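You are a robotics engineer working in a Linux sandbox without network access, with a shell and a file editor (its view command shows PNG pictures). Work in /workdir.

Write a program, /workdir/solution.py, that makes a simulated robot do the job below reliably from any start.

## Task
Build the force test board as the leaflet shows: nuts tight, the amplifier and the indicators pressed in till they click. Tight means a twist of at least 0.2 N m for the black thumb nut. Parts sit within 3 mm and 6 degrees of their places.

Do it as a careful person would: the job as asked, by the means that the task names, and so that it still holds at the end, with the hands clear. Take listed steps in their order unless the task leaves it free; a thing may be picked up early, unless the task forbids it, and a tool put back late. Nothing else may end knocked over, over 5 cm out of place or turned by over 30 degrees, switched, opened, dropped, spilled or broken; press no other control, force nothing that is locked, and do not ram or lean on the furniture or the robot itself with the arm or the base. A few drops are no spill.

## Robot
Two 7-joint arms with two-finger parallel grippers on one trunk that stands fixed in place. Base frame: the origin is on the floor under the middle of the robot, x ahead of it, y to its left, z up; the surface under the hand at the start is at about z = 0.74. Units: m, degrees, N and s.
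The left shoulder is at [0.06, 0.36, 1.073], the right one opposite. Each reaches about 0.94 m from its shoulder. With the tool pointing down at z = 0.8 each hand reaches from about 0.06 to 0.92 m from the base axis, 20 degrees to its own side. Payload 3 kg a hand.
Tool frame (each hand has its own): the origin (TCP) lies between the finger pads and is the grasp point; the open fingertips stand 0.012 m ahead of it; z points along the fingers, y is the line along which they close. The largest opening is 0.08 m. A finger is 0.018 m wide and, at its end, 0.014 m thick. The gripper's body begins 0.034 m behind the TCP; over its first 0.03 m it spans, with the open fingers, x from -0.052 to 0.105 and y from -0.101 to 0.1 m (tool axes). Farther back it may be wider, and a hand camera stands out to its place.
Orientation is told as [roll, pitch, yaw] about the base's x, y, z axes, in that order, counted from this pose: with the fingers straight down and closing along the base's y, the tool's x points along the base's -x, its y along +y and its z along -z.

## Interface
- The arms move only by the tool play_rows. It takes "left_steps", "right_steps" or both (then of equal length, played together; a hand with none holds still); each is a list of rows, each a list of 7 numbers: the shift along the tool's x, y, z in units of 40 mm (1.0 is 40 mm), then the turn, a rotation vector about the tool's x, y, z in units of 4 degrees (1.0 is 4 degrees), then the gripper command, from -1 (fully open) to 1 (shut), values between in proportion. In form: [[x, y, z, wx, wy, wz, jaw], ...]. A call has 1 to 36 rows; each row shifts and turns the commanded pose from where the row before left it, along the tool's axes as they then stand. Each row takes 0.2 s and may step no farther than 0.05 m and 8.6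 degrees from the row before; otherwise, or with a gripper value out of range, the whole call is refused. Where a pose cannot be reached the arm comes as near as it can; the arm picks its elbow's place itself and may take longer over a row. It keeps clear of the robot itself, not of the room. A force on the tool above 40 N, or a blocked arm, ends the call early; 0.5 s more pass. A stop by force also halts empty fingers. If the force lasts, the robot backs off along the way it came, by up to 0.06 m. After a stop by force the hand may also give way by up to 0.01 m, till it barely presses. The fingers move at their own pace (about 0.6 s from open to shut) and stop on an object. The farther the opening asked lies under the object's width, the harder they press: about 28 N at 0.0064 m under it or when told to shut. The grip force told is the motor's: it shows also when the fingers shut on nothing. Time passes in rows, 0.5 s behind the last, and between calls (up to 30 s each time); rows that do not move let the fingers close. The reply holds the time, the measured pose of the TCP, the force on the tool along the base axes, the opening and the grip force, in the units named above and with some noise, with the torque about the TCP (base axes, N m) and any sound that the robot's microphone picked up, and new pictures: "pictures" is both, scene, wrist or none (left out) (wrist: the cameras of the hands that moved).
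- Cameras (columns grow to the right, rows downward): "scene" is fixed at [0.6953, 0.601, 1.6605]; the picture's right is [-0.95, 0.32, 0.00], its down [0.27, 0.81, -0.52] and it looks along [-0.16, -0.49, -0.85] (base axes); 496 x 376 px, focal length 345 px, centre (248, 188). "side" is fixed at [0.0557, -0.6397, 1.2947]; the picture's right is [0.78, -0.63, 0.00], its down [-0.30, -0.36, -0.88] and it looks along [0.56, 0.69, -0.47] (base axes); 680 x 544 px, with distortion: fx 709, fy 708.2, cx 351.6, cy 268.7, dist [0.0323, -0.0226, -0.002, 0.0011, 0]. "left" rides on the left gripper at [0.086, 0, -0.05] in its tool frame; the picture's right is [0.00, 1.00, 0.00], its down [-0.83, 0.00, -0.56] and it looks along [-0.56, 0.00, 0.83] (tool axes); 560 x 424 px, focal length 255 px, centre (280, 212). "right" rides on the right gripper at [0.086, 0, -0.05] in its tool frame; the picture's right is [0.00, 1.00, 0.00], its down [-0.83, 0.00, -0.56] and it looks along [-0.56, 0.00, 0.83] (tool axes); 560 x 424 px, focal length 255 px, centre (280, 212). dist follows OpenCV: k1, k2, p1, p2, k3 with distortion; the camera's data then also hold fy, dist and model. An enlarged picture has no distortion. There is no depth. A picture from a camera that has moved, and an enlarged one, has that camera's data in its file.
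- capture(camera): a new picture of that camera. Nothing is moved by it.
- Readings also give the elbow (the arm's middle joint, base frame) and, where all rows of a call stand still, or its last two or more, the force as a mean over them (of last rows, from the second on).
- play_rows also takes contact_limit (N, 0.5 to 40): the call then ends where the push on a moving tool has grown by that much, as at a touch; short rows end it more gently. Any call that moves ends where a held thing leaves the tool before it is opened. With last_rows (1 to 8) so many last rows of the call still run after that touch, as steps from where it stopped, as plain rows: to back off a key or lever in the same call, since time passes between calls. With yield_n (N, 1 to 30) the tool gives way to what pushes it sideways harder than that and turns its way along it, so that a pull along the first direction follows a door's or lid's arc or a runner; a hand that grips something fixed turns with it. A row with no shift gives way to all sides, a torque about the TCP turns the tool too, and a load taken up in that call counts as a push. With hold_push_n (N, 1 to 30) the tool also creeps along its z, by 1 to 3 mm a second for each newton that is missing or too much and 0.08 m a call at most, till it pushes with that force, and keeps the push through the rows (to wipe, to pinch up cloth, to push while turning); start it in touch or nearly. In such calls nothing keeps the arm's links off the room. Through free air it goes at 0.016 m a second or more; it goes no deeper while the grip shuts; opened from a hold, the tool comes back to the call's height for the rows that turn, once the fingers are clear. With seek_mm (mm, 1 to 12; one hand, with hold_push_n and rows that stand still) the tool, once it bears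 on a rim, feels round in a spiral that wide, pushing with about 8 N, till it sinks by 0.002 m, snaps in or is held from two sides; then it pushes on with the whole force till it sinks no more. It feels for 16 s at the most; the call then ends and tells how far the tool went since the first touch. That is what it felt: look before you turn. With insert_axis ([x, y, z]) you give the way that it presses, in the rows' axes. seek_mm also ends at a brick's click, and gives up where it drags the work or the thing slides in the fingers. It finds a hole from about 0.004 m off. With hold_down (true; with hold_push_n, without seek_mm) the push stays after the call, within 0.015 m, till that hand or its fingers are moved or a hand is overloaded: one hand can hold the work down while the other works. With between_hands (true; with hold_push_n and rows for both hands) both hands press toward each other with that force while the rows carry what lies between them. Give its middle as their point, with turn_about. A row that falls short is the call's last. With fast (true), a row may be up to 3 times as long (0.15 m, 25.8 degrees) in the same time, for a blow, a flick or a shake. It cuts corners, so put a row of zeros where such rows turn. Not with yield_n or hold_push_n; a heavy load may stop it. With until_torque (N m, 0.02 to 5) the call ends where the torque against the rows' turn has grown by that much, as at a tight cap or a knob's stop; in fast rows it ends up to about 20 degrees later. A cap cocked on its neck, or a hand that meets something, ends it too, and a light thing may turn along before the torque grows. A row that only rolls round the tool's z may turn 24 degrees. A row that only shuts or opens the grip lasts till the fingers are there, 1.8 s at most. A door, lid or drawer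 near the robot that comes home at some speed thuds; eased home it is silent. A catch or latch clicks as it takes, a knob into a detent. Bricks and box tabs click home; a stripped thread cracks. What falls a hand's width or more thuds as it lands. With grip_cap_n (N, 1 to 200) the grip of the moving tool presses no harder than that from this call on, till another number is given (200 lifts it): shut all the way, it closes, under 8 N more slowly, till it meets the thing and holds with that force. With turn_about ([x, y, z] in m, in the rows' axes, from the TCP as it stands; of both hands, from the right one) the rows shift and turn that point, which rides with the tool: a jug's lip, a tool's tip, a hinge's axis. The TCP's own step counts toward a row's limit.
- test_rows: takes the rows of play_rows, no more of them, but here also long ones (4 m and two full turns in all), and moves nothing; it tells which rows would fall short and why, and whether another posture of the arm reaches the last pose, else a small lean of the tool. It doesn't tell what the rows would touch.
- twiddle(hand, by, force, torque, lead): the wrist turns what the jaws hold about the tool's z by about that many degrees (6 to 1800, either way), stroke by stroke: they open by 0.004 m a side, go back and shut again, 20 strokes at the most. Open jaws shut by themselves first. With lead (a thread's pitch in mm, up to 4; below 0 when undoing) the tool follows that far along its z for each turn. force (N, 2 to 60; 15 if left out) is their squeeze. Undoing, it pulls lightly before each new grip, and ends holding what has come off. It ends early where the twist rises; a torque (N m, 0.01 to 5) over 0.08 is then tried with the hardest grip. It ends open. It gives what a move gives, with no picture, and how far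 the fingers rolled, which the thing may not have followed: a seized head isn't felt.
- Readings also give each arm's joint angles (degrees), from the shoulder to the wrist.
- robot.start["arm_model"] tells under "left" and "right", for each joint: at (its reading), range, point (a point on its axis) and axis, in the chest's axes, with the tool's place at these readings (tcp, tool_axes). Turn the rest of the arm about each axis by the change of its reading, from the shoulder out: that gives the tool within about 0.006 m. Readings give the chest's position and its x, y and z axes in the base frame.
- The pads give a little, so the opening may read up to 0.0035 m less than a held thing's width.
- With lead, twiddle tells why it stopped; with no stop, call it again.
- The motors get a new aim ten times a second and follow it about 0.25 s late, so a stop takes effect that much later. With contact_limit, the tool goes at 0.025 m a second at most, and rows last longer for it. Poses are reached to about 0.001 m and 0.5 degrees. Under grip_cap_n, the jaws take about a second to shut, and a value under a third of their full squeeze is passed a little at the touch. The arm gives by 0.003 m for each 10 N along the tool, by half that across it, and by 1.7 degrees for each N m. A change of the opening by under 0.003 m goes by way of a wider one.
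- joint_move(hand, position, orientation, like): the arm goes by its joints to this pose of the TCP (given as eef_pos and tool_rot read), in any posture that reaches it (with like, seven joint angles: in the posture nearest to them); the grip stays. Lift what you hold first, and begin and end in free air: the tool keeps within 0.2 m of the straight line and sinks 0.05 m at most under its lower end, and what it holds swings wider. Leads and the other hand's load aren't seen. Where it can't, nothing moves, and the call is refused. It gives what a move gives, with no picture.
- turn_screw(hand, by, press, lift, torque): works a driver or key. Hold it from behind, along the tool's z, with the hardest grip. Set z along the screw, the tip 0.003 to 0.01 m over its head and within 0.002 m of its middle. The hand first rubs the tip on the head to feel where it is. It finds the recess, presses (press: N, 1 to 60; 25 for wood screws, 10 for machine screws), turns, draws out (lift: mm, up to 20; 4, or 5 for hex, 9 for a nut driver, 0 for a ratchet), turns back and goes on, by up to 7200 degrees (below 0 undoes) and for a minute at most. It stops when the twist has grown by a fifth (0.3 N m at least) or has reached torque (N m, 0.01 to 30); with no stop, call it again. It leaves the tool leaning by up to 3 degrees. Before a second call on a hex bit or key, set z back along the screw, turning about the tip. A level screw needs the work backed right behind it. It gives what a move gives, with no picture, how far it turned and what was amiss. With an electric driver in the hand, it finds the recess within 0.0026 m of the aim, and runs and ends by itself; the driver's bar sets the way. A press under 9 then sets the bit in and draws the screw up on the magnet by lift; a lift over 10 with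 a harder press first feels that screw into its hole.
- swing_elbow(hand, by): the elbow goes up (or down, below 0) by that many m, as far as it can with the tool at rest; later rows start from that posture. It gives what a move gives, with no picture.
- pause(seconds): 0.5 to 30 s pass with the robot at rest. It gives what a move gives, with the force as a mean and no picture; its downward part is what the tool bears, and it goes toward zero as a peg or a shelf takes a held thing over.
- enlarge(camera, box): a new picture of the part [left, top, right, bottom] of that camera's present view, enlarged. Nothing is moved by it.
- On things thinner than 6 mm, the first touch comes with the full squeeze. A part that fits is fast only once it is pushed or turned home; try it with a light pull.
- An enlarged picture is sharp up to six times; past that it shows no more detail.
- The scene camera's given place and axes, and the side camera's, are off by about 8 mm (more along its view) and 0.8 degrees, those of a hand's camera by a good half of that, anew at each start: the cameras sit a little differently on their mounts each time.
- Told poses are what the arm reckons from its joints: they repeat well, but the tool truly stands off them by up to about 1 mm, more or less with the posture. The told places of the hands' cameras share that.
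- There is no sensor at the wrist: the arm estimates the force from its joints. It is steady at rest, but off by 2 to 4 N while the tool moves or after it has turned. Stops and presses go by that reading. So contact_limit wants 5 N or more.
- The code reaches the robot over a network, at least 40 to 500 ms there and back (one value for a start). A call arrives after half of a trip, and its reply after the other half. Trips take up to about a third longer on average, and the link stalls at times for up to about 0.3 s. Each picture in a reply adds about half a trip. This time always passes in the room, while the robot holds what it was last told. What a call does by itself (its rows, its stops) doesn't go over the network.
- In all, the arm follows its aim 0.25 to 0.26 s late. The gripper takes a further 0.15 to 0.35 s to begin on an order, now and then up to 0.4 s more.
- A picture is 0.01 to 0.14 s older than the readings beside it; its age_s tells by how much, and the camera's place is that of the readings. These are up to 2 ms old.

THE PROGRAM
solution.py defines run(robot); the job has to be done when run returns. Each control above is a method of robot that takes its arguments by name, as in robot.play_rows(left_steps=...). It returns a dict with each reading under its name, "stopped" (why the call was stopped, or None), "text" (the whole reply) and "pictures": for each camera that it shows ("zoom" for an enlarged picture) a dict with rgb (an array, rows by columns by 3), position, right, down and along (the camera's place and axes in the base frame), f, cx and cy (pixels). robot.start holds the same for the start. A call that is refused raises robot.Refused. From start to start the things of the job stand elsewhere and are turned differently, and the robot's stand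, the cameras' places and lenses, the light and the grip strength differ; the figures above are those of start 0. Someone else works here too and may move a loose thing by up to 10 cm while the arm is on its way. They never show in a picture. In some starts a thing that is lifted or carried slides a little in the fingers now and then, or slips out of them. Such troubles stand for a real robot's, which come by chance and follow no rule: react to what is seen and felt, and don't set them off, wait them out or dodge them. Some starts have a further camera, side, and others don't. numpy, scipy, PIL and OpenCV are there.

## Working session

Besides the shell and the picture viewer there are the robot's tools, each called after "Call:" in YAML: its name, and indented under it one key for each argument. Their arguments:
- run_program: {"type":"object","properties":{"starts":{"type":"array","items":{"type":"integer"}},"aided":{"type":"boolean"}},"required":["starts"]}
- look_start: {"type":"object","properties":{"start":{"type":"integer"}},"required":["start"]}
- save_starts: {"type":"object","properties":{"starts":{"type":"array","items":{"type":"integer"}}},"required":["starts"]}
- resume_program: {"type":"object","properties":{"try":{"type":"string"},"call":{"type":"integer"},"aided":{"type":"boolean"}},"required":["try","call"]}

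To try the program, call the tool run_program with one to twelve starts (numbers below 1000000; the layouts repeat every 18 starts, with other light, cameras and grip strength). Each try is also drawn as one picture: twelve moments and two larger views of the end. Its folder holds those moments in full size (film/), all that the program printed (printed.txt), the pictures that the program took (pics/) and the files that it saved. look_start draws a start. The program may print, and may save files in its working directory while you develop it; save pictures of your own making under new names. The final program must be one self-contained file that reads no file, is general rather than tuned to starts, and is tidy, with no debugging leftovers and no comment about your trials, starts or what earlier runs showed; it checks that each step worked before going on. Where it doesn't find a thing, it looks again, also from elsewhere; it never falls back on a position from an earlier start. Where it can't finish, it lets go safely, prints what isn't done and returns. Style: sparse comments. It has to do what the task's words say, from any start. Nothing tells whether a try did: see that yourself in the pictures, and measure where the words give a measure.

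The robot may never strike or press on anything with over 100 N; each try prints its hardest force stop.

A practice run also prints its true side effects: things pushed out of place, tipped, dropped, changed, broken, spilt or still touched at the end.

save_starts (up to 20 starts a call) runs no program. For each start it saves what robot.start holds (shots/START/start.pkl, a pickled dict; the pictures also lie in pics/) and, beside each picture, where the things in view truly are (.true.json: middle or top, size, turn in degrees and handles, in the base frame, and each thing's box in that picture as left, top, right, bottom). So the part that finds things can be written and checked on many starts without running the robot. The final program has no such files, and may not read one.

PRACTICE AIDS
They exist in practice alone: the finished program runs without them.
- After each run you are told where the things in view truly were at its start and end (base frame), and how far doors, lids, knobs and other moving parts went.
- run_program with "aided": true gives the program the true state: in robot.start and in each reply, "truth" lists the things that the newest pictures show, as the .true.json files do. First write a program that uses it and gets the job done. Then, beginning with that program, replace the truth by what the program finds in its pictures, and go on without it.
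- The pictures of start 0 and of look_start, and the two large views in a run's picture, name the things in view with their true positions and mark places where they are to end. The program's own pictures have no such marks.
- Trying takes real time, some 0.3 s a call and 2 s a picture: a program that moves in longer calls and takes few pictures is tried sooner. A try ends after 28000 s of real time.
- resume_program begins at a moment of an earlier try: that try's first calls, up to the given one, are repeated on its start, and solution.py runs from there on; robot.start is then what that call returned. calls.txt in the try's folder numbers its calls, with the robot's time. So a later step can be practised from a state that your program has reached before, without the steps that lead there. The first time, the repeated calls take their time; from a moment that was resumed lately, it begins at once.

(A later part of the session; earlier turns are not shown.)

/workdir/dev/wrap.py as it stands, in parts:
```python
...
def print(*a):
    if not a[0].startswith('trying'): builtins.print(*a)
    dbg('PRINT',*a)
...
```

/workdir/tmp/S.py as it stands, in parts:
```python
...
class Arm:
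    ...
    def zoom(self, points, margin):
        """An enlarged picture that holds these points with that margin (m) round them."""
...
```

Call:
run_program:
  starts: [153,154,155,156,157,158,159,160,161,162,163,164]

```text
start 153: the program ran to its end; ended at 1117 s after 488 calls; force stops 0; side effects: none; picture: runs/036_start153/film.png
truly, at the start (base frame, m): rubber damper middle [0.479, 0.346, 0.745], turned 70.0 degrees; load cell middle [0.764, 0.344, 0.758], turned 40.0 degrees; brass spacer middle [0.463, 0.22, 0.744], turned -7.0 degrees; rubber damper middle [0.687, 0.449, 0.754], turned 74.0 degrees; load cell middle [0.761, 0.44, 0.758], turned -85.0 degrees; brass spacer middle [0.604, 0.331, 0.754], turned 83.0 degrees; white lamp panel middle [0.715, 0.055, 0.766], turned -90.0 degrees; black thumb nut middle [0.494, -0.314, 0.75], turned -24.0 degrees; black thumb nut middle [0.645, -0.179, 0.757], turned 149.0 degrees; green amplifier middle [0.478, -0.188, 0.752], turned 47.0 degrees; red indicator middle [0.492, 0.078, 0.751], turned 162.0 degrees; red indicator middle [0.609, -0.128, 0.761], turned 19.0 degrees; green indicator middle [0.584, -0.33, 0.761], turned 156.0 degrees; red indicator middle [0.551, -0.168, 0.761], turned -99.0 degrees; red indicator middle [0.586, -0.296, 0.761], turned 40.0 degrees; force board base middle [0.59, 0.055, 0.786], turned -90.0 degrees
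truly, at the end (base frame, m): rubber damper middle [0.591, 0.15, 0.767], turned 69.0 degrees; load cell middle [0.59, -0.04, 0.78], turned 57.0 degrees; brass spacer middle [0.59, -0.039, 0.792], turned -95.0 degrees; rubber damper middle [0.589, -0.039, 0.767], turned 29.0 degrees; load cell middle [0.591, 0.15, 0.78], turned -121.0 degrees; brass spacer middle [0.592, 0.15, 0.792], turned 77.0 degrees; white lamp panel middle [0.59, 0.055, 0.801], turned -90.0 degrees; black thumb nut middle [0.589, -0.04, 0.812], turned -90.0 degrees; black thumb nut middle [0.591, 0.15, 0.812], turned 61.0 degrees; green amplifier middle [0.59, 0.055, 0.776], turned 89.0 degrees; red indicator middle [0.579, 0.109, 0.809], turned 74.0 degrees; red indicator middle [0.602, 0.082, 0.809], turned 112.0 degrees; green indicator middle [0.578, 0.055, 0.809], turned -150.0 degrees; red indicator middle [0.602, 0.028, 0.809], turned -67.0 degrees; red indicator middle [0.578, 0.001, 0.809], turned 43.0 degrees
trying again: the red indicator has moved
The board is built.

start 154: the program ran to its end; ended at 1061 s after 524 calls; force stops 0; side effects: none; picture: runs/036_start154/film.png
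truly, at the start (base frame, m): rubber damper middle [0.75, 0.179, 0.755], turned 44.0 degrees; load cell middle [0.65, 0.407, 0.754], turned -119.0 degrees; brass spacer middle [0.692, 0.179, 0.754], turned -144.0 degrees; rubber damper middle [0.499, 0.359, 0.753], turned -83.0 degrees; load cell middle [0.712, 0.309, 0.758], turned 143.0 degrees; brass spacer middle [0.578, 0.382, 0.754], turned 165.0 degrees; white lamp panel middle [0.715, 0.005, 0.766], turned -90.0 degrees; black thumb nut middle [0.733, -0.221, 0.757], turned 12.0 degrees; black thumb nut middle [0.566, -0.235, 0.757], turned -17.0 degrees; green amplifier middle [0.67, -0.256, 0.762], turned 87.0 degrees; red indicator middle [0.777, -0.351, 0.751], turned -28.0 degrees; red indicator middle [0.659, -0.405, 0.751], turned 46.0 degrees; green indicator middle [0.395, -0.337, 0.747], turned -79.0 degrees; red indicator middle [0.649, -0.11, 0.761], turned 0.0 degrees; red indicator middle [0.734, -0.349, 0.761], turned -76.0 degrees; force board base middle [0.59, 0.005, 0.786], turned -90.0 degrees
truly, at the end (base frame, m): rubber damper middle [0.591, 0.099, 0.767], turned 43.0 degrees; load cell middle [0.59, -0.09, 0.78], turned -118.0 degrees; brass spacer middle [0.59, 0.099, 0.792], turned -149.0 degrees; rubber damper middle [0.59, -0.09, 0.767], turned -93.0 degrees; load cell middle [0.591, 0.099, 0.78], turned 130.0 degrees; brass spacer middle [0.59, -0.09, 0.792], turned 174.0 degrees; white lamp panel middle [0.591, 0.003, 0.801], turned -90.0 degrees; black thumb nut middle [0.591, 0.099, 0.812], turned -5.0 degrees; black thumb nut middle [0.59, -0.091, 0.812], turned -16.0 degrees; green amplifier middle [0.59, 0.004, 0.776], turned 91.0 degrees; red indicator middle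 [0.603, -0.024, 0.809], turned -31.0 degrees; red indicator middle [0.603, 0.03, 0.809], turned 151.0 degrees; green indicator middle [0.579, 0.004, 0.809], turned -19.0 degrees; red indicator middle [0.579, 0.058, 0.809], turned -66.0 degrees; red indicator middle [0.579, -0.05, 0.809], turned -100.0 degrees
trying again: the rubber damper has moved
trying again: the thumb nut isn't where it was seen
trying again: the rubber damper isn't where it was seen
trying again: the red indicator isn't where it was seen
trying again: the hand was stopped on its way
The board is built.

start 155: the program ran to its end; ended at 1018 s after 490 calls; force stops 1, the hardest at 40 N; side effects: none; picture: runs/036_start155/film.png
truly, at the start (base frame, m): rubber damper middle [0.775, 0.372, 0.751], turned 5.0 degrees; load cell middle [0.562, 0.486, 0.758], turned 68.0 degrees; brass spacer middle [0.647, 0.391, 0.754], turned 172.0 degrees; rubber damper middle [0.743, 0.307, 0.755], turned -105.0 degrees; load cell middle [0.516, 0.377, 0.758], turned 75.0 degrees; brass spacer middle [0.666, 0.458, 0.754], turned -179.0 degrees; white lamp panel middle [0.715, 0.105, 0.766], turned -90.0 degrees; black thumb nut middle [0.773, -0.187, 0.752], turned -165.0 degrees; black thumb nut middle [0.755, -0.083, 0.757], turned -141.0 degrees; green amplifier middle [0.489, -0.277, 0.755], turned -62.0 degrees; red indicator middle [0.608, -0.156, 0.761], turned -88.0 degrees; red indicator middle [0.523, -0.063, 0.761], turned -133.0 degrees; green indicator middle [0.575, -0.306, 0.751], turned -63.0 degrees; red indicator middle [0.523, 0.009, 0.761], turned 175.0 degrees; red indicator middle [0.783, -0.24, 0.751], turned 113.0 degrees; force board base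 middle [0.59, 0.105, 0.786], turned -90.0 degrees
truly, at the end (base frame, m): rubber damper middle [0.59, 0.201, 0.767], turned -84.0 degrees; load cell middle [0.59, 0.201, 0.78], turned 37.0 degrees; brass spacer middle [0.589, 0.011, 0.792], turned 159.0 degrees; rubber damper middle [0.589, 0.011, 0.767], turned -94.0 degrees; load cell middle [0.589, 0.012, 0.78], turned 46.0 degrees; brass spacer middle [0.59, 0.201, 0.792], turned 58.0 degrees; white lamp panel middle [0.59, 0.106, 0.801], turned -90.0 degrees; black thumb nut middle [0.589, 0.011, 0.812], turned -92.0 degrees; black thumb nut middle [0.59, 0.201, 0.812], turned -134.0 degrees; green amplifier middle [0.589, 0.106, 0.776], turned -90.0 degrees; red indicator middle [0.602, 0.079, 0.809], turned -106.0 degrees; red indicator middle [0.602, 0.133, 0.809], turned -146.0 degrees; green indicator middle [0.578, 0.106, 0.809], turned 22.0 degrees; red indicator middle [0.578, 0.16, 0.809], turned -98.0 degrees; red indicator middle [0.577, 0.052, 0.809], turned -173.0 degrees
trying again: the rubber damper isn't where it was seen
The board is built.

start 156: the program ran to its end; ended at 943 s after 506 calls; force stops 0; side effects: none; picture: runs/036_start156/film.png
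truly, at the start (base frame, m): rubber damper middle [0.501, 0.157, 0.753], turned 62.0 degrees; load cell middle [0.515, 0.386, 0.758], turned 46.0 degrees; brass spacer middle [0.66, 0.592, 0.754], turned 171.0 degrees; rubber damper middle [0.429, 0.371, 0.745], turned -65.0 degrees; load cell middle [0.785, 0.506, 0.748], turned 18.0 degrees; brass spacer middle [0.649, 0.515, 0.754], turned 175.0 degrees; white lamp panel middle [0.715, 0.205, 0.766], turned -90.0 degrees; black thumb nut middle [0.547, 0.048, 0.757], turned 75.0 degrees; black thumb nut middle [0.718, -0.221, 0.747], turned -145.0 degrees; green amplifier middle [0.769, -0.132, 0.757], turned -29.0 degrees; red indicator middle [0.667, 0.098, 0.761], turned -179.0 degrees; red indicator middle [0.527, -0.044, 0.761], turned -173.0 degrees; green indicator middle [0.648, 0.027, 0.761], turned 168.0 degrees; red indicator middle [0.647, -0.144, 0.761], turned -24.0 degrees; red indicator middle [0.624, -0.2, 0.751], turned 86.0 degrees; force board base middle [0.59, 0.205, 0.786], turned -90.0 degrees
truly, at the end (base frame, m): rubber damper middle [0.589, 0.109, 0.767], turned 87.0 degrees; load cell middle [0.591, 0.299, 0.78], turned 28.0 degrees; brass spacer middle [0.591, 0.3, 0.792], turned 137.0 degrees; rubber damper middle [0.59, 0.3, 0.767], turned -74.0 degrees; load cell middle [0.59, 0.11, 0.78], turned -77.0 degrees; brass spacer middle [0.589, 0.109, 0.792], turned -129.0 degrees; white lamp panel middle [0.591, 0.204, 0.801], turned -90.0 degrees; black thumb nut middle [0.589, 0.11, 0.812], turned 42.0 degrees; black thumb nut middle [0.591, 0.3, 0.812], turned -65.0 degrees; green amplifier middle [0.59, 0.205, 0.776], turned 90.0 degrees; red indicator middle [0.603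, 0.231, 0.809], turned 121.0 degrees; red indicator middle [0.602, 0.177, 0.809], turned 154.0 degrees; green indicator middle [0.579, 0.204, 0.809], turned 165.0 degrees; red indicator middle [0.579, 0.258, 0.809], turned -62.0 degrees; red indicator middle [0.578, 0.15, 0.809], turned -15.0 degrees
trying again: the hand was stopped on its way
trying again: the red indicator has moved
The board is built.

start 157: the program ran to its end; ended at 1082 s after 538 calls; force stops 0; side effects: none; picture: runs/036_start157/film.png
truly, at the start (base frame, m): rubber damper middle [0.511, 0.355, 0.755], turned -180.0 degrees; load cell middle [0.631, 0.622, 0.748], turned -54.0 degrees; brass spacer middle [0.703, 0.564, 0.754], turned -85.0 degrees; rubber damper middle [0.519, 0.423, 0.755], turned -31.0 degrees; load cell middle [0.761, 0.533, 0.758], turned 72.0 degrees; brass spacer middle [0.659, 0.314, 0.754], turned 72.0 degrees; white lamp panel middle [0.715, 0.205, 0.766], turned -90.0 degrees; black thumb nut middle [0.781, -0.051, 0.747], turned 82.0 degrees; black thumb nut middle [0.663, -0.222, 0.747], turned 23.0 degrees; green amplifier middle [0.477, 0.26, 0.752], turned 22.0 degrees; red indicator middle [0.653, -0.061, 0.761], turned -51.0 degrees; red indicator middle [0.59, -0.232, 0.751], turned 106.0 degrees; green indicator middle [0.538, -0.161, 0.761], turned 135.0 degrees; red indicator middle [0.506, 0.0, 0.761], turned 3.0 degrees; red indicator middle [0.522, -0.213, 0.751], turned -21.0 degrees; force board base middle [0.59, 0.205, 0.786], turned -90.0 degrees
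truly, at the end (base frame, m): rubber damper middle [0.59, 0.11, 0.767], turned 139.0 degrees; load cell middle [0.59, 0.109, 0.78], turned -89.0 degrees; brass spacer middle [0.59, 0.11, 0.792], turned -113.0 degrees; rubber damper middle [0.591, 0.299, 0.767], turned -36.0 degrees; load cell middle [0.592, 0.299, 0.78], turned 90.0 degrees; brass spacer middle [0.591, 0.299, 0.792], turned 82.0 degrees; white lamp panel middle [0.59, 0.204, 0.801], turned -91.0 degrees; black thumb nut middle [0.591, 0.299, 0.812], turned 127.0 degrees; black thumb nut middle [0.589, 0.109, 0.812], turned 43.0 degrees; green amplifier middle [0.59, 0.204, 0.776], turned 90.0 degrees; red indicator middle [0.577, 0.15, 0.809], turned -72.0 degrees; red indicator middle [0.578, 0.258, 0.809], turned 107.0 degrees; green indicator middle [0.578, 0.204, 0.809], turned 157.0 degrees; red indicator middle [0.602, 0.177, 0.809], turned 11.0 degrees; red indicator middle [0.602, 0.231, 0.809], turned 107.0 degrees
trying again: the rubber damper has moved
trying again: the thumb nut isn't where it was seen
trying again: the thumb nut isn't where it was seen
trying again: the thumb nut isn't where it was seen
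trying again: the thumb nut isn't where it was seen
trying again: the thumb nut isn't where it was seen
trying again: the rubber damper isn't where it was seen
trying again: the thumb nut isn't where it was seen
trying again: the thumb nut isn't where it was seen
trying again: the thumb nut isn't where it was seen
The board is built.

start 158: the program ran to its end; ended at 1176 s after 496 calls; force stops 0; side effects: none; picture: runs/036_start158/film.png
truly, at the start (base frame, m): rubber damper middle [0.512, -0.016, 0.745], turned 76.0 degrees; load cell middle [0.581, 0.447, 0.758], turned 130.0 degrees; brass spacer middle [0.831, 0.433, 0.744], turned -15.0 degrees; rubber damper middle [0.671, 0.385, 0.755], turned 154.0 degrees; load cell middle [0.536, 0.272, 0.748], turned 71.0 degrees; brass spacer middle [0.67, 0.472, 0.754], turned 103.0 degrees; white lamp panel middle [0.765, 0.105, 0.766], turned -90.0 degrees; black thumb nut middle [0.539, 0.122, 0.747], turned -143.0 degrees; black thumb nut middle [0.639, -0.336, 0.747], turned 86.0 degrees; green amplifier middle [0.548, -0.298, 0.752], turned 133.0 degrees; red indicator middle [0.689, -0.252, 0.761], turned 149.0 degrees; red indicator middle [0.712, 0.045, 0.761], turned -9.0 degrees; green indicator middle [0.691, -0.334, 0.751], turned -177.0 degrees; red indicator middle [0.829, -0.239, 0.751], turned 10.0 degrees; red indicator middle [0.797, -0.264, 0.761], turned -2.0 degrees; force board base middle [0.64, 0.105, 0.786], turned -90.0 degrees
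truly, at the end (base frame, m): rubber damper middle [0.64, 0.011, 0.767], turned 95.0 degrees; load cell middle [0.639, 0.011, 0.78], turned 165.0 degrees; brass spacer middle [0.64, 0.011, 0.792], turned -8.0 degrees; rubber damper middle [0.641, 0.201, 0.767], turned 141.0 degrees; load cell middle [0.641, 0.201, 0.78], turned 60.0 degrees; brass spacer middle [0.641, 0.201, 0.792], turned 116.0 degrees; white lamp panel middle [0.64, 0.105, 0.801], turned -91.0 degrees; black thumb nut middle [0.641, 0.201, 0.812], turned -174.0 degrees; black thumb nut middle [0.639, 0.011, 0.812], turned 63.0 degrees; green amplifier middle [0.64, 0.106, 0.776], turned -91.0 degrees; red indicator middle [0.651, 0.078, 0.809], turned 176.0 degrees; red indicator middle [0.628, 0.159, 0.809], turned -73.0 degrees; green indicator middle [0.628, 0.105, 0.809], turned -92.0 degrees; red indicator middle [0.652, 0.132, 0.809], turned 25.0 degrees; red indicator middle [0.627, 0.051, 0.809], turned 82.0 degrees
trying again: the brass spacer isn't where it was seen
trying again: the green indicator isn't where it was seen
The board is built.

start 159: the program ran to its end; ended at 951 s after 477 calls; force stops 0; side effects: none; picture: runs/036_start159/film.png
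truly, at the start (base frame, m): rubber damper middle [0.624, 0.27, 0.755], turned -70.0 degrees; load cell middle [0.487, 0.295, 0.753], turned 88.0 degrees; brass spacer middle [0.807, 0.378, 0.744], turned -74.0 degrees; rubber damper middle [0.501, 0.15, 0.753], turned -12.0 degrees; load cell middle [0.779, 0.438, 0.753], turned -167.0 degrees; brass spacer middle [0.726, 0.413, 0.754], turned -36.0 degrees; white lamp panel middle [0.715, 0.105, 0.766], turned -90.0 degrees; black thumb nut middle [0.731, -0.088, 0.757], turned 161.0 degrees; black thumb nut middle [0.677, -0.282, 0.757], turned 20.0 degrees; green amplifier middle [0.504, -0.07, 0.757], turned 12.0 degrees; red indicator middle [0.483, -0.124, 0.751], turned -91.0 degrees; red indicator middle [0.524, -0.125, 0.761], turned -145.0 degrees; green indicator middle [0.677, -0.327, 0.751], turned -175.0 degrees; red indicator middle [0.78, 0.05, 0.751], turned -9.0 degrees; red indicator middle [0.814, -0.129, 0.751], turned -108.0 degrees; force board base middle [0.59, 0.105, 0.786], turned -90.0 degrees
truly, at the end (base frame, m): rubber damper middle [0.59, 0.011, 0.767], turned -74.0 degrees; load cell middle [0.591, 0.201, 0.78], turned 84.0 degrees; brass spacer middle [0.591, 0.2, 0.792], turned -110.0 degrees; rubber damper middle [0.591, 0.201, 0.767], turned 7.0 degrees; load cell middle [0.59, 0.01, 0.78], turned 100.0 degrees; brass spacer middle [0.589, 0.011, 0.792], turned -54.0 degrees; white lamp panel middle [0.591, 0.105, 0.801], turned -90.0 degrees; black thumb nut middle [0.59, 0.011, 0.812], turned 122.0 degrees; black thumb nut middle [0.591, 0.201, 0.812], turned 40.0 degrees; green amplifier middle [0.59, 0.106, 0.776], turned 90.0 degrees; red indicator middle [0.58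, 0.159, 0.809], turned -158.0 degrees; red indicator middle [0.579, 0.051, 0.809], turned -68.0 degrees; red indicator middle [0.603, 0.132, 0.809], turned -7.0 degrees; red indicator middle [0.603, 0.078, 0.809], turned -66.0 degrees
trying again: the thumb nut has moved
The board is built.

start 160: the program ran to its end; ended at 965 s after 460 calls; force stops 0; side effects: none; picture: runs/036_start160/film.png
truly, at the start (base frame, m): rubber damper middle [0.476, 0.303, 0.745], turned -3.0 degrees; load cell middle [0.594, 0.396, 0.758], turned -84.0 degrees; brass spacer middle [0.64, 0.467, 0.754], turned 37.0 degrees; rubber damper middle [0.706, 0.342, 0.755], turned -14.0 degrees; load cell middle [0.792, 0.411, 0.748], turned -21.0 degrees; brass spacer middle [0.775, 0.21, 0.75], turned 72.0 degrees; white lamp panel middle [0.715, 0.105, 0.766], turned -90.0 degrees; black thumb nut middle [0.543, -0.322, 0.747], turned 46.0 degrees; black thumb nut middle [0.518, 0.018, 0.757], turned -44.0 degrees; green amplifier middle [0.569, -0.263, 0.762], turned 150.0 degrees; red indicator middle [0.615, -0.334, 0.751], turned -34.0 degrees; red indicator middle [0.521, -0.062, 0.761], turned -177.0 degrees; green indicator middle [0.777, -0.072, 0.751], turned 10.0 degrees; red indicator middle [0.639, -0.111, 0.761], turned 143.0 degrees; red indicator middle [0.486, 0.079, 0.751], turned -22.0 degrees; force board base middle [0.59, 0.105, 0.786], turned -90.0 degrees
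truly, at the end (base frame, m): rubber damper middle [0.591, 0.201, 0.767], turned 13.0 degrees; load cell middle [0.591, 0.201, 0.78], turned -96.0 degrees; brass spacer middle [0.591, 0.201, 0.792], turned 17.0 degrees; rubber damper middle [0.589, 0.011, 0.767], turned -66.0 degrees; load cell middle [0.589, 0.011, 0.78], turned 12.0 degrees; brass spacer middle [0.589, 0.012, 0.792], turned -81.0 degrees; white lamp panel middle [0.59, 0.106, 0.801], turned -91.0 degrees; black thumb nut middle [0.591, 0.201, 0.812], turned 107.0 degrees; black thumb nut middle [0.589, 0.011, 0.812], turned -80.0 degrees; green amplifier middle [0.59, 0.106, 0.776], turned -90.0 degrees; red indicator middle [0.602, 0.133, 0.809], turned 9.0 degrees; red indicator middle [0.578, 0.16, 0.809], turned 108.0 degrees; green indicator middle [0.578, 0.106, 0.809], turned -171.0 degrees; red indicator middle [0.602, 0.079, 0.809], turned 163.0 degrees; red indicator middle [0.577, 0.052, 0.809], turned -119.0 degrees
The board is built.

start 161: the program ran to its end; ended at 1173 s after 540 calls; force stops 0; side effects: none; picture: runs/036_start161/film.png
truly, at the start (base frame, m): rubber damper middle [0.577, 0.387, 0.755], turned 172.0 degrees; load cell middle [0.804, 0.367, 0.758], turned 12.0 degrees; brass spacer middle [0.734, 0.418, 0.754], turned 118.0 degrees; rubber damper middle [0.715, 0.266, 0.755], turned 89.0 degrees; load cell middle [0.587, 0.246, 0.758], turned -8.0 degrees; brass spacer middle [0.621, 0.434, 0.754], turned -177.0 degrees; white lamp panel middle [0.765, 0.055, 0.766], turned -90.0 degrees; black thumb nut middle [0.613, -0.373, 0.747], turned -146.0 degrees; black thumb nut middle [0.765, -0.375, 0.747], turned 58.0 degrees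; green amplifier middle [0.684, -0.356, 0.752], turned 38.0 degrees; red indicator middle [0.784, -0.209, 0.761], turned 159.0 degrees; red indicator middle [0.546, -0.066, 0.751], turned 143.0 degrees; green indicator middle [0.637, -0.295, 0.761], turned -164.0 degrees; red indicator middle [0.666, -0.231, 0.761], turned 12.0 degrees; red indicator middle [0.833, -0.104, 0.751], turned -87.0 degrees; force board base middle [0.64, 0.055, 0.786], turned -90.0 degrees
truly, at the end (base frame, m): rubber damper middle [0.639, -0.041, 0.767], turned -168.0 degrees; load cell middle [0.642, 0.149, 0.78], turned 5.0 degrees; brass spacer middle [0.641, 0.149, 0.792], turned 107.0 degrees; rubber damper middle [0.642, 0.149, 0.767], turned 93.0 degrees; load cell middle [0.639, -0.041, 0.78], turned 37.0 degrees; brass spacer middle [0.64, -0.04, 0.792], turned -145.0 degrees; white lamp panel middle [0.641, 0.054, 0.801], turned -90.0 degrees; black thumb nut middle [0.64, -0.04, 0.812], turned 157.0 degrees; black thumb nut middle [0.641, 0.15, 0.812], turned 114.0 degrees; green amplifier middle [0.64, 0.055, 0.776], turned 90.0 degrees; red indicator middle [0.653, 0.081, 0.809], turned 168.0 degrees; red indicator middle [0.629, 0.0, 0.809], turned 37.0 degrees; green indicator middle [0.629, 0.054, 0.809], turned -116.0 degrees; red indicator middle [0.653, 0.027, 0.809], turned 2.0 degrees; red indicator middle [0.63, 0.108, 0.809], turned -1.0 degrees
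trying again: the hand was stopped on its way
trying again: the green indicator isn't where it was seen
The board is built.

start 162: the program ran to its end; ended at 1180 s after 525 calls; force stops 0; side effects: none; picture: runs/036_start162/film.png
truly, at the start (base frame, m): rubber damper middle [0.487, 0.003, 0.75], turned 37.0 degrees; load cell middle [0.547, 0.37, 0.758], turned -56.0 degrees; brass spacer middle [0.602, 0.261, 0.754], turned -75.0 degrees; rubber damper middle [0.489, 0.16, 0.75], turned -1.0 degrees; load cell middle [0.783, 0.432, 0.748], turned 74.0 degrees; brass spacer middle [0.655, 0.315, 0.754], turned -109.0 degrees; white lamp panel middle [0.715, 0.105, 0.766], turned -90.0 degrees; black thumb nut middle [0.615, -0.219, 0.757], turned -158.0 degrees; black thumb nut middle [0.625, -0.158, 0.757], turned -88.0 degrees; green amplifier middle [0.488, -0.253, 0.752], turned 75.0 degrees; red indicator middle [0.666, -0.195, 0.761], turned -98.0 degrees; red indicator middle [0.741, -0.171, 0.761], turned 137.0 degrees; green indicator middle [0.665, 0.024, 0.761], turned 151.0 degrees; red indicator middle [0.707, -0.321, 0.751], turned -130.0 degrees; red indicator middle [0.818, -0.103, 0.747], turned -86.0 degrees; force board base middle [0.59, 0.105, 0.786], turned -90.0 degrees
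truly, at the end (base frame, m): rubber damper middle [0.59, 0.011, 0.767], turned 33.0 degrees; load cell middle [0.589, 0.201, 0.78], turned -62.0 degrees; brass spacer middle [0.589, 0.2, 0.792], turned -95.0 degrees; rubber damper middle [0.589, 0.2, 0.767], turned -2.0 degrees; load cell middle [0.59, 0.011, 0.78], turned 115.0 degrees; brass spacer middle [0.59, 0.011, 0.792], turned -103.0 degrees; white lamp panel middle [0.588, 0.105, 0.801], turned -90.0 degrees; black thumb nut middle [0.589, 0.201, 0.812], turned 101.0 degrees; black thumb nut middle [0.589, 0.011, 0.812], turned -96.0 degrees; green amplifier middle [0.589, 0.106, 0.776], turned -90.0 degrees; red indicator middle [0.576, 0.051, 0.809], turned -25.0 degrees; red indicator middle [0.601, 0.132, 0.809], turned 172.0 degrees; green indicator middle [0.576, 0.105, 0.809], turned 153.0 degrees; red indicator middle [0.577, 0.159, 0.809], turned -121.0 degrees; red indicator middle [0.6, 0.078, 0.809], turned -126.0 degrees
trying again: the load cell has slipped out
trying again: the red indicator has moved
The board is built.

start 163: the program ran to its end; ended at 949 s after 502 calls; force stops 0; side effects: none; picture: runs/036_start163/film.png
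truly, at the start (base frame, m): rubber damper middle [0.698, 0.269, 0.755], turned -19.0 degrees; load cell middle [0.731, 0.491, 0.758], turned -139.0 degrees; brass spacer middle [0.658, 0.396, 0.754], turned -132.0 degrees; rubber damper middle [0.548, 0.148, 0.752], turned -77.0 degrees; load cell middle [0.831, 0.355, 0.753], turned 47.0 degrees; brass spacer middle [0.856, 0.498, 0.744], turned -6.0 degrees; white lamp panel middle [0.765, 0.105, 0.766], turned -90.0 degrees; black thumb nut middle [0.809, -0.183, 0.757], turned 115.0 degrees; black thumb nut middle [0.588, -0.197, 0.757], turned 121.0 degrees; green amplifier middle [0.692, -0.317, 0.752], turned -138.0 degrees; red indicator middle [0.537, -0.264, 0.751], turned -119.0 degrees; red indicator middle [0.586, -0.34, 0.747], turned 179.0 degrees; green indicator middle [0.563, -0.033, 0.761], turned -30.0 degrees; red indicator middle [0.827, 0.16, 0.747], turned -91.0 degrees; red indicator middle [0.797, -0.326, 0.751], turned -127.0 degrees; force board base middle [0.64, 0.105, 0.786], turned -90.0 degrees
truly, at the end (base frame, m): rubber damper middle [0.641, 0.201, 0.767], turned -26.0 degrees; load cell middle [0.641, 0.201, 0.78], turned -167.0 degrees; brass spacer middle [0.639, 0.011, 0.792], turned -135.0 degrees; rubber damper middle [0.64, 0.011, 0.767], turned -4.0 degrees; load cell middle [0.639, 0.01, 0.78], turned -45.0 degrees; brass spacer middle [0.641, 0.201, 0.792], turned 49.0 degrees; white lamp panel middle [0.641, 0.105, 0.801], turned -90.0 degrees; black thumb nut middle [0.641, 0.201, 0.812], turned 66.0 degrees; black thumb nut middle [0.639, 0.011, 0.812], turned 78.0 degrees; green amplifier middle [0.64, 0.106, 0.776], turned 90.0 degrees; red indicator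 middle [0.629, 0.159, 0.809], turned 165.0 degrees; red indicator middle [0.629, 0.051, 0.809], turned -108.0 degrees; green indicator middle [0.629, 0.105, 0.809], turned -5.0 degrees; red indicator middle [0.653, 0.132, 0.809], turned 149.0 degrees; red indicator middle [0.653, 0.078, 0.809], turned -158.0 degrees
The board is built.

start 164: the program ran to its end; ended at 981 s after 478 calls; force stops 0; side effects: none; picture: runs/036_start164/film.png
truly, at the start (base frame, m): rubber damper middle [0.512, 0.27, 0.745], turned -45.0 degrees; load cell middle [0.804, 0.139, 0.758], turned -104.0 degrees; brass spacer middle [0.478, 0.207, 0.744], turned 5.0 degrees; rubber damper middle [0.686, 0.189, 0.755], turned -75.0 degrees; load cell middle [0.833, 0.233, 0.748], turned -167.0 degrees; brass spacer middle [0.59, 0.043, 0.754], turned -149.0 degrees; white lamp panel middle [0.765, -0.145, 0.766], turned -90.0 degrees; black thumb nut middle [0.826, -0.164, 0.749], turned 152.0 degrees; black thumb nut middle [0.568, -0.542, 0.752], turned 158.0 degrees; green amplifier middle [0.545, -0.462, 0.758], turned 132.0 degrees; red indicator middle [0.499, -0.359, 0.747], turned -95.0 degrees; red indicator middle [0.674, -0.593, 0.747], turned -165.0 degrees; green indicator middle [0.577, -0.238, 0.761], turned -56.0 degrees; red indicator middle [0.689, -0.417, 0.761], turned -116.0 degrees; red indicator middle [0.831, -0.228, 0.751], turned 149.0 degrees; force board base middle [0.64, -0.145, 0.786], turned -90.0 degrees
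truly, at the end (base frame, m): rubber damper middle [0.64, -0.241, 0.767], turned 155.0 degrees; load cell middle [0.641, -0.05, 0.78], turned -100.0 degrees; brass spacer middle [0.639, -0.241, 0.792], turned -33.0 degrees; rubber damper middle [0.641, -0.051, 0.767], turned -102.0 degrees; load cell middle [0.64, -0.241, 0.78], turned 134.0 degrees; brass spacer middle [0.641, -0.051, 0.792], turned -135.0 degrees; white lamp panel middle [0.64, -0.146, 0.801], turned -90.0 degrees; black thumb nut middle [0.64, -0.051, 0.812], turned 37.0 degrees; black thumb nut middle [0.639, -0.241, 0.812], turned -58.0 degrees; green amplifier middle [0.64, -0.146, 0.776], turned 90.0 degrees; red indicator middle [0.652, -0.119, 0.809], turned 77.0 degrees; red indicator middle [0.652, -0.173, 0.809], turned -105.0 degrees; green indicator middle [0.628, -0.146, 0.809], turned -48.0 degrees; red indicator middle [0.628, -0.092, 0.809], turned -161.0 degrees; red indicator middle [0.627, -0.2, 0.809], turned -138.0 degrees
The board is built.
```

```bash
cd /workdir && md5sum solution.py && ls runs/036_start159 && ls runs/036_start159/pics | tail -8 && head -5 runs/036_start155/calls.txt | cut -c1-300 && for s in 153 154 155 156 157 158 159 160 161 162 163 164; do echo "== $s: snaps $(grep -c 'snap' runs/036_start$s/calls.txt)"; grep -iE "left the tool|pop|thud|leant|blocked|passed its limit|force" runs/036_start$s/calls.txt | cut -c1-260 | head -6; done
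```

```text
6d3b09a7ae1ec8e6106063fd54706a97  solution.py
calls.txt
film
film.png
pics
printed.txt
solution.py
505_zoom.json
505_zoom.png
511_zoom.json
511_zoom.png
519_zoom.json
519_zoom.png
524_zoom.json
524_zoom.png
1 3.2 s play_rows
2 5.2 s play_rows
3 5.4 s enlarge
4 8.7 s play_rows
5 8.9 s enlarge
== 153: snaps 0
== 154: snaps 0
== 155: snaps 0
== 156: snaps 0
== 157: snaps 0
== 158: snaps 0
== 159: snaps 0
== 160: snaps 0
== 161: snaps 0
== 162: snaps 0
== 163: snaps 0
== 164: snaps 0
```

View /workdir/runs/036_start159/film.png

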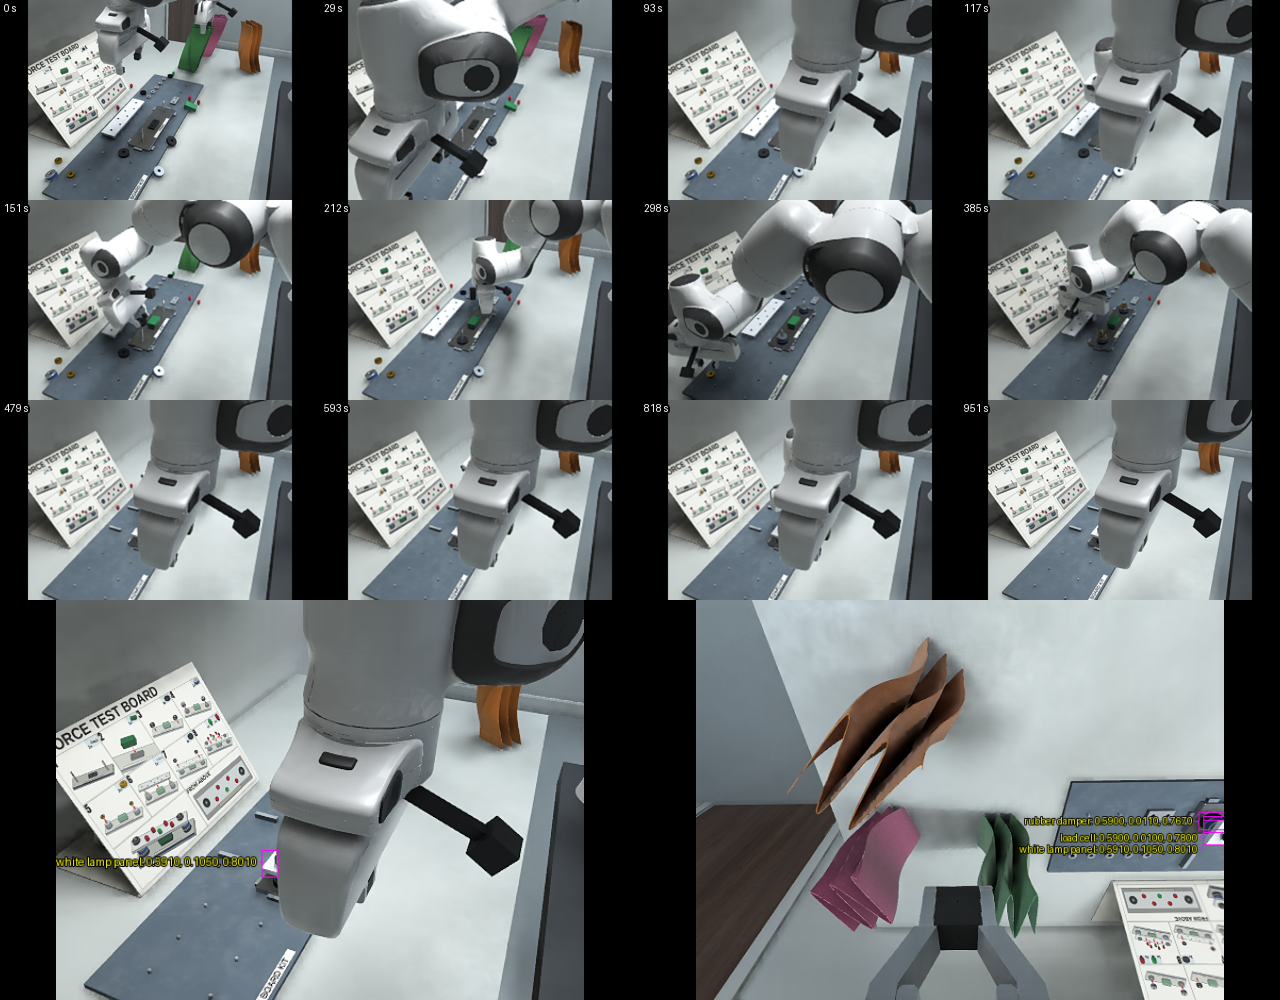

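```bash
cd /workdir && cat runs/036_start1*/calls.txt | cut -d' ' -f4- | cut -c1-60 | sort | uniq -c | sort -rn | head -20; python3 - <<'E'
import glob,os,cv2,numpy as np
fs=sorted(glob.glob('runs/036_start159/pics/*zoom.png'),key=lambda f:int(os.path.basename(f).split('_')[0]))[-24:]
ims=[]
for f in fs:
    im=cv2.resize(cv2.imread(f),(280,212),interpolation=cv2.INTER_AREA); cv2.putText(im,os.path.basename(f)[:3],(4,16),0,.55,(0,255,255),2); ims.append(im)
cv2.imwrite('tmp/m.png',np.vstack([np.hstack(ims[i:i+6]) for i in range(0,24,6)]))
E
```

```text
   4480 play_rows
   1315 enlarge
    219 capture
     10 joint_move
```

View /workdir/tmp/m.png

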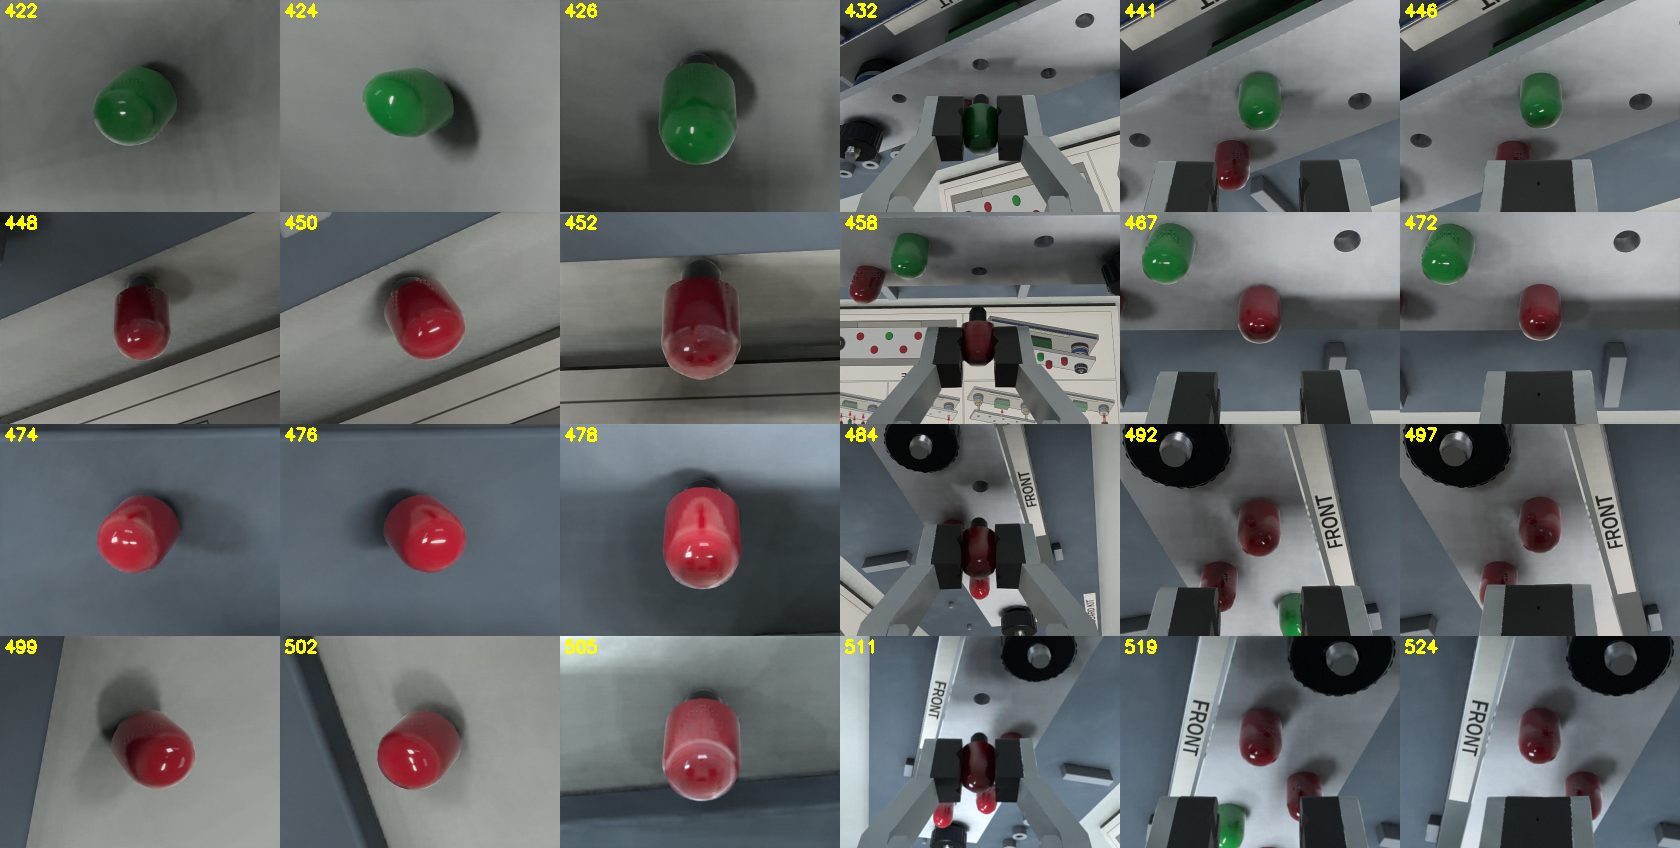

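```bash
cd /workdir && python3 - <<'E'
import glob,os,cv2,numpy as np
rows=[]
for s in (154,156,161,162):
    fs=sorted((f for f in glob.glob(f'runs/036_start{s}/pics/*.png') if '/000_' not in f),key=lambda f:int(os.path.basename(f).split('_')[0]))
    z=['zoom' in f for f in fs]; n=[int(os.path.basename(f).split('_')[0]) for f in fs]
    for i in range(30,len(fs)):
        if z[i-1] and not z[i]:
            j=next((k for k in range(i,len(fs)) if z[k]),len(fs)-1)
            print(s,n[i-1],n[i],'gap',n[i]-n[i-1])
            if n[i]-n[i-1]>=7:
                ims=[]
                for k in (i-2,i-1,i,j,j+1):
                    im=cv2.resize(cv2.imread(fs[k]),(336,254),interpolation=cv2.INTER_AREA); cv2.putText(im,f'{s}/{n[k]}',(4,16),0,.55,(0,255,255),2); ims.append(im)
                rows.append(np.hstack(ims))
cv2.imwrite('tmp/m.png',np.vstack(rows))
L=[l.split() for l in open('runs/036_start155/calls.txt')]
t=[float(l[1]) for l in L]; d=np.diff(t)
print(' '.join(f'{L[i+1][0]}:{d[i]:.1f}{"" if L[i+1][3]=="play_rows" else L[i+1][3][0]}' for i in range(215,350)))
E
```

```text
154 123 127 gap 4
154 141 143 gap 2
154 153 155 gap 2
154 444 449 gap 5
154 511 520 gap 9
156 370 380 gap 10
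156 418 422 gap 4
161 176 186 gap 10
161 454 458 gap 4
162 166 175 gap 9
162 404 409 gap 5
217:0.3e 218:3.5 219:0.2e 220:1.6 221:1.8 222:5.1 223:1.3 224:1.8 225:1.4 226:0.2e 227:2.0 228:0.2e 229:2.1 230:0.3e 231:2.2 232:0.2e 233:2.1 234:0.2e 235:3.0 236:0.3e 237:1.5 238:2.8 239:1.8 240:2.0 241:2.2 242:0.2e 243:1.5 244:1.8 245:4.1 246:1.4 247:1.7 248:1.4 249:0.2e 250:3.6 251:4.2 252:0.3e 253:1.9 254:0.2e 255:4.0 256:0.2e 257:1.4 258:2.8 259:1.3 260:2.0 261:4.4 262:0.2e 263:1.6 264:1.8 265:2.6 266:1.3 267:1.8 268:2.9 269:0.3e 270:1.7 271:1.4 272:2.7 273:1.3 274:5.1 275:5.2 276:5.6 277:5.7 278:5.3 279:5.6 280:5.3 281:5.6 282:5.7 283:5.1 284:5.4 285:5.3 286:1.0 287:1.9 288:1.4 289:0.2e 290:1.1 291:1.4 292:2.9 293:1.4 294:4.9 295:5.2 296:5.3 297:5.6 298:5.5 299:5.4 300:5.3 301:5.6 302:0.9 303:1.8 304:1.3 305:0.2e 306:2.2 307:0.2e 308:2.1 309:0.2e 310:3.2 311:0.2e 312:1.5 313:2.7 314:1.4 315:1.9 316:2.6 317:0.2e 318:1.6 319:1.8 320:2.5 321:1.5 322:1.7 323:6.0 324:3.6 325:0.2e 326:1.7 327:1.4 328:2.6 329:1.2 330:4.9 331:5.2 332:5.3 333:5.5 334:5.5 335:5.4 336:5.6 337:5.5 338:5.4 339:5.1 340:5.6 341:1.0 342:1.9 343:1.4 344:0.2e 345:1.1 346:1.4 347:2.9 348:1.3 349:5.2 350:5.7 351:6.0
```

View /workdir/tmp/m.png

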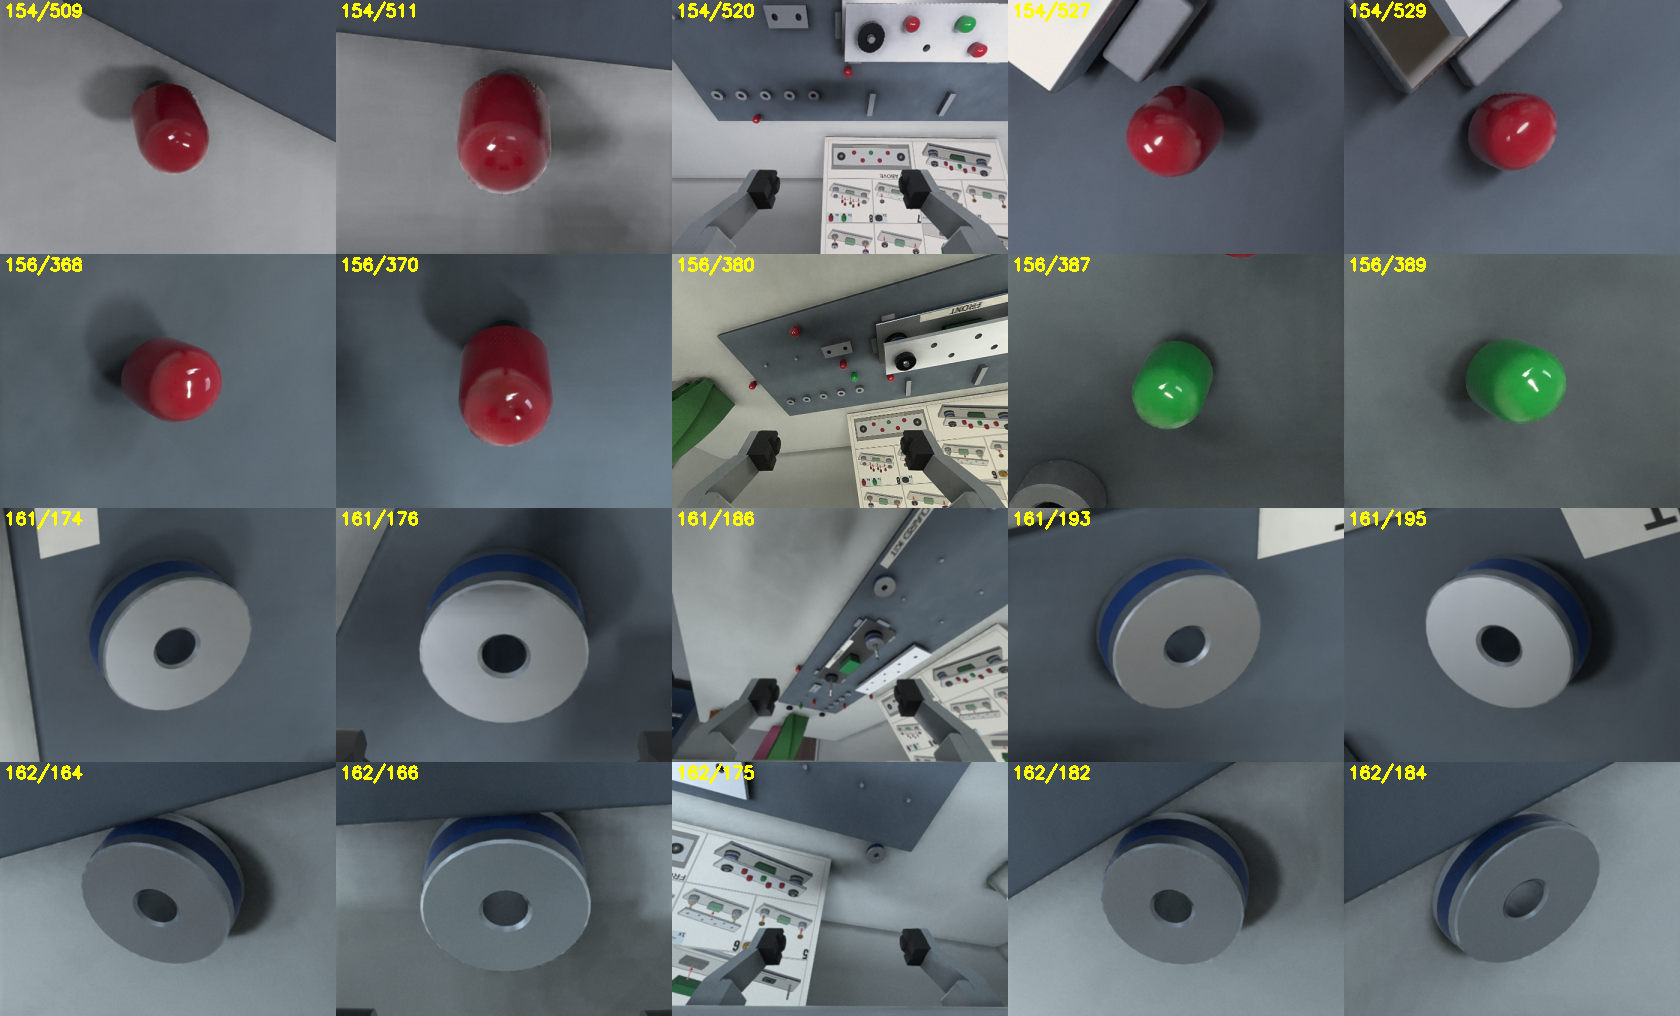

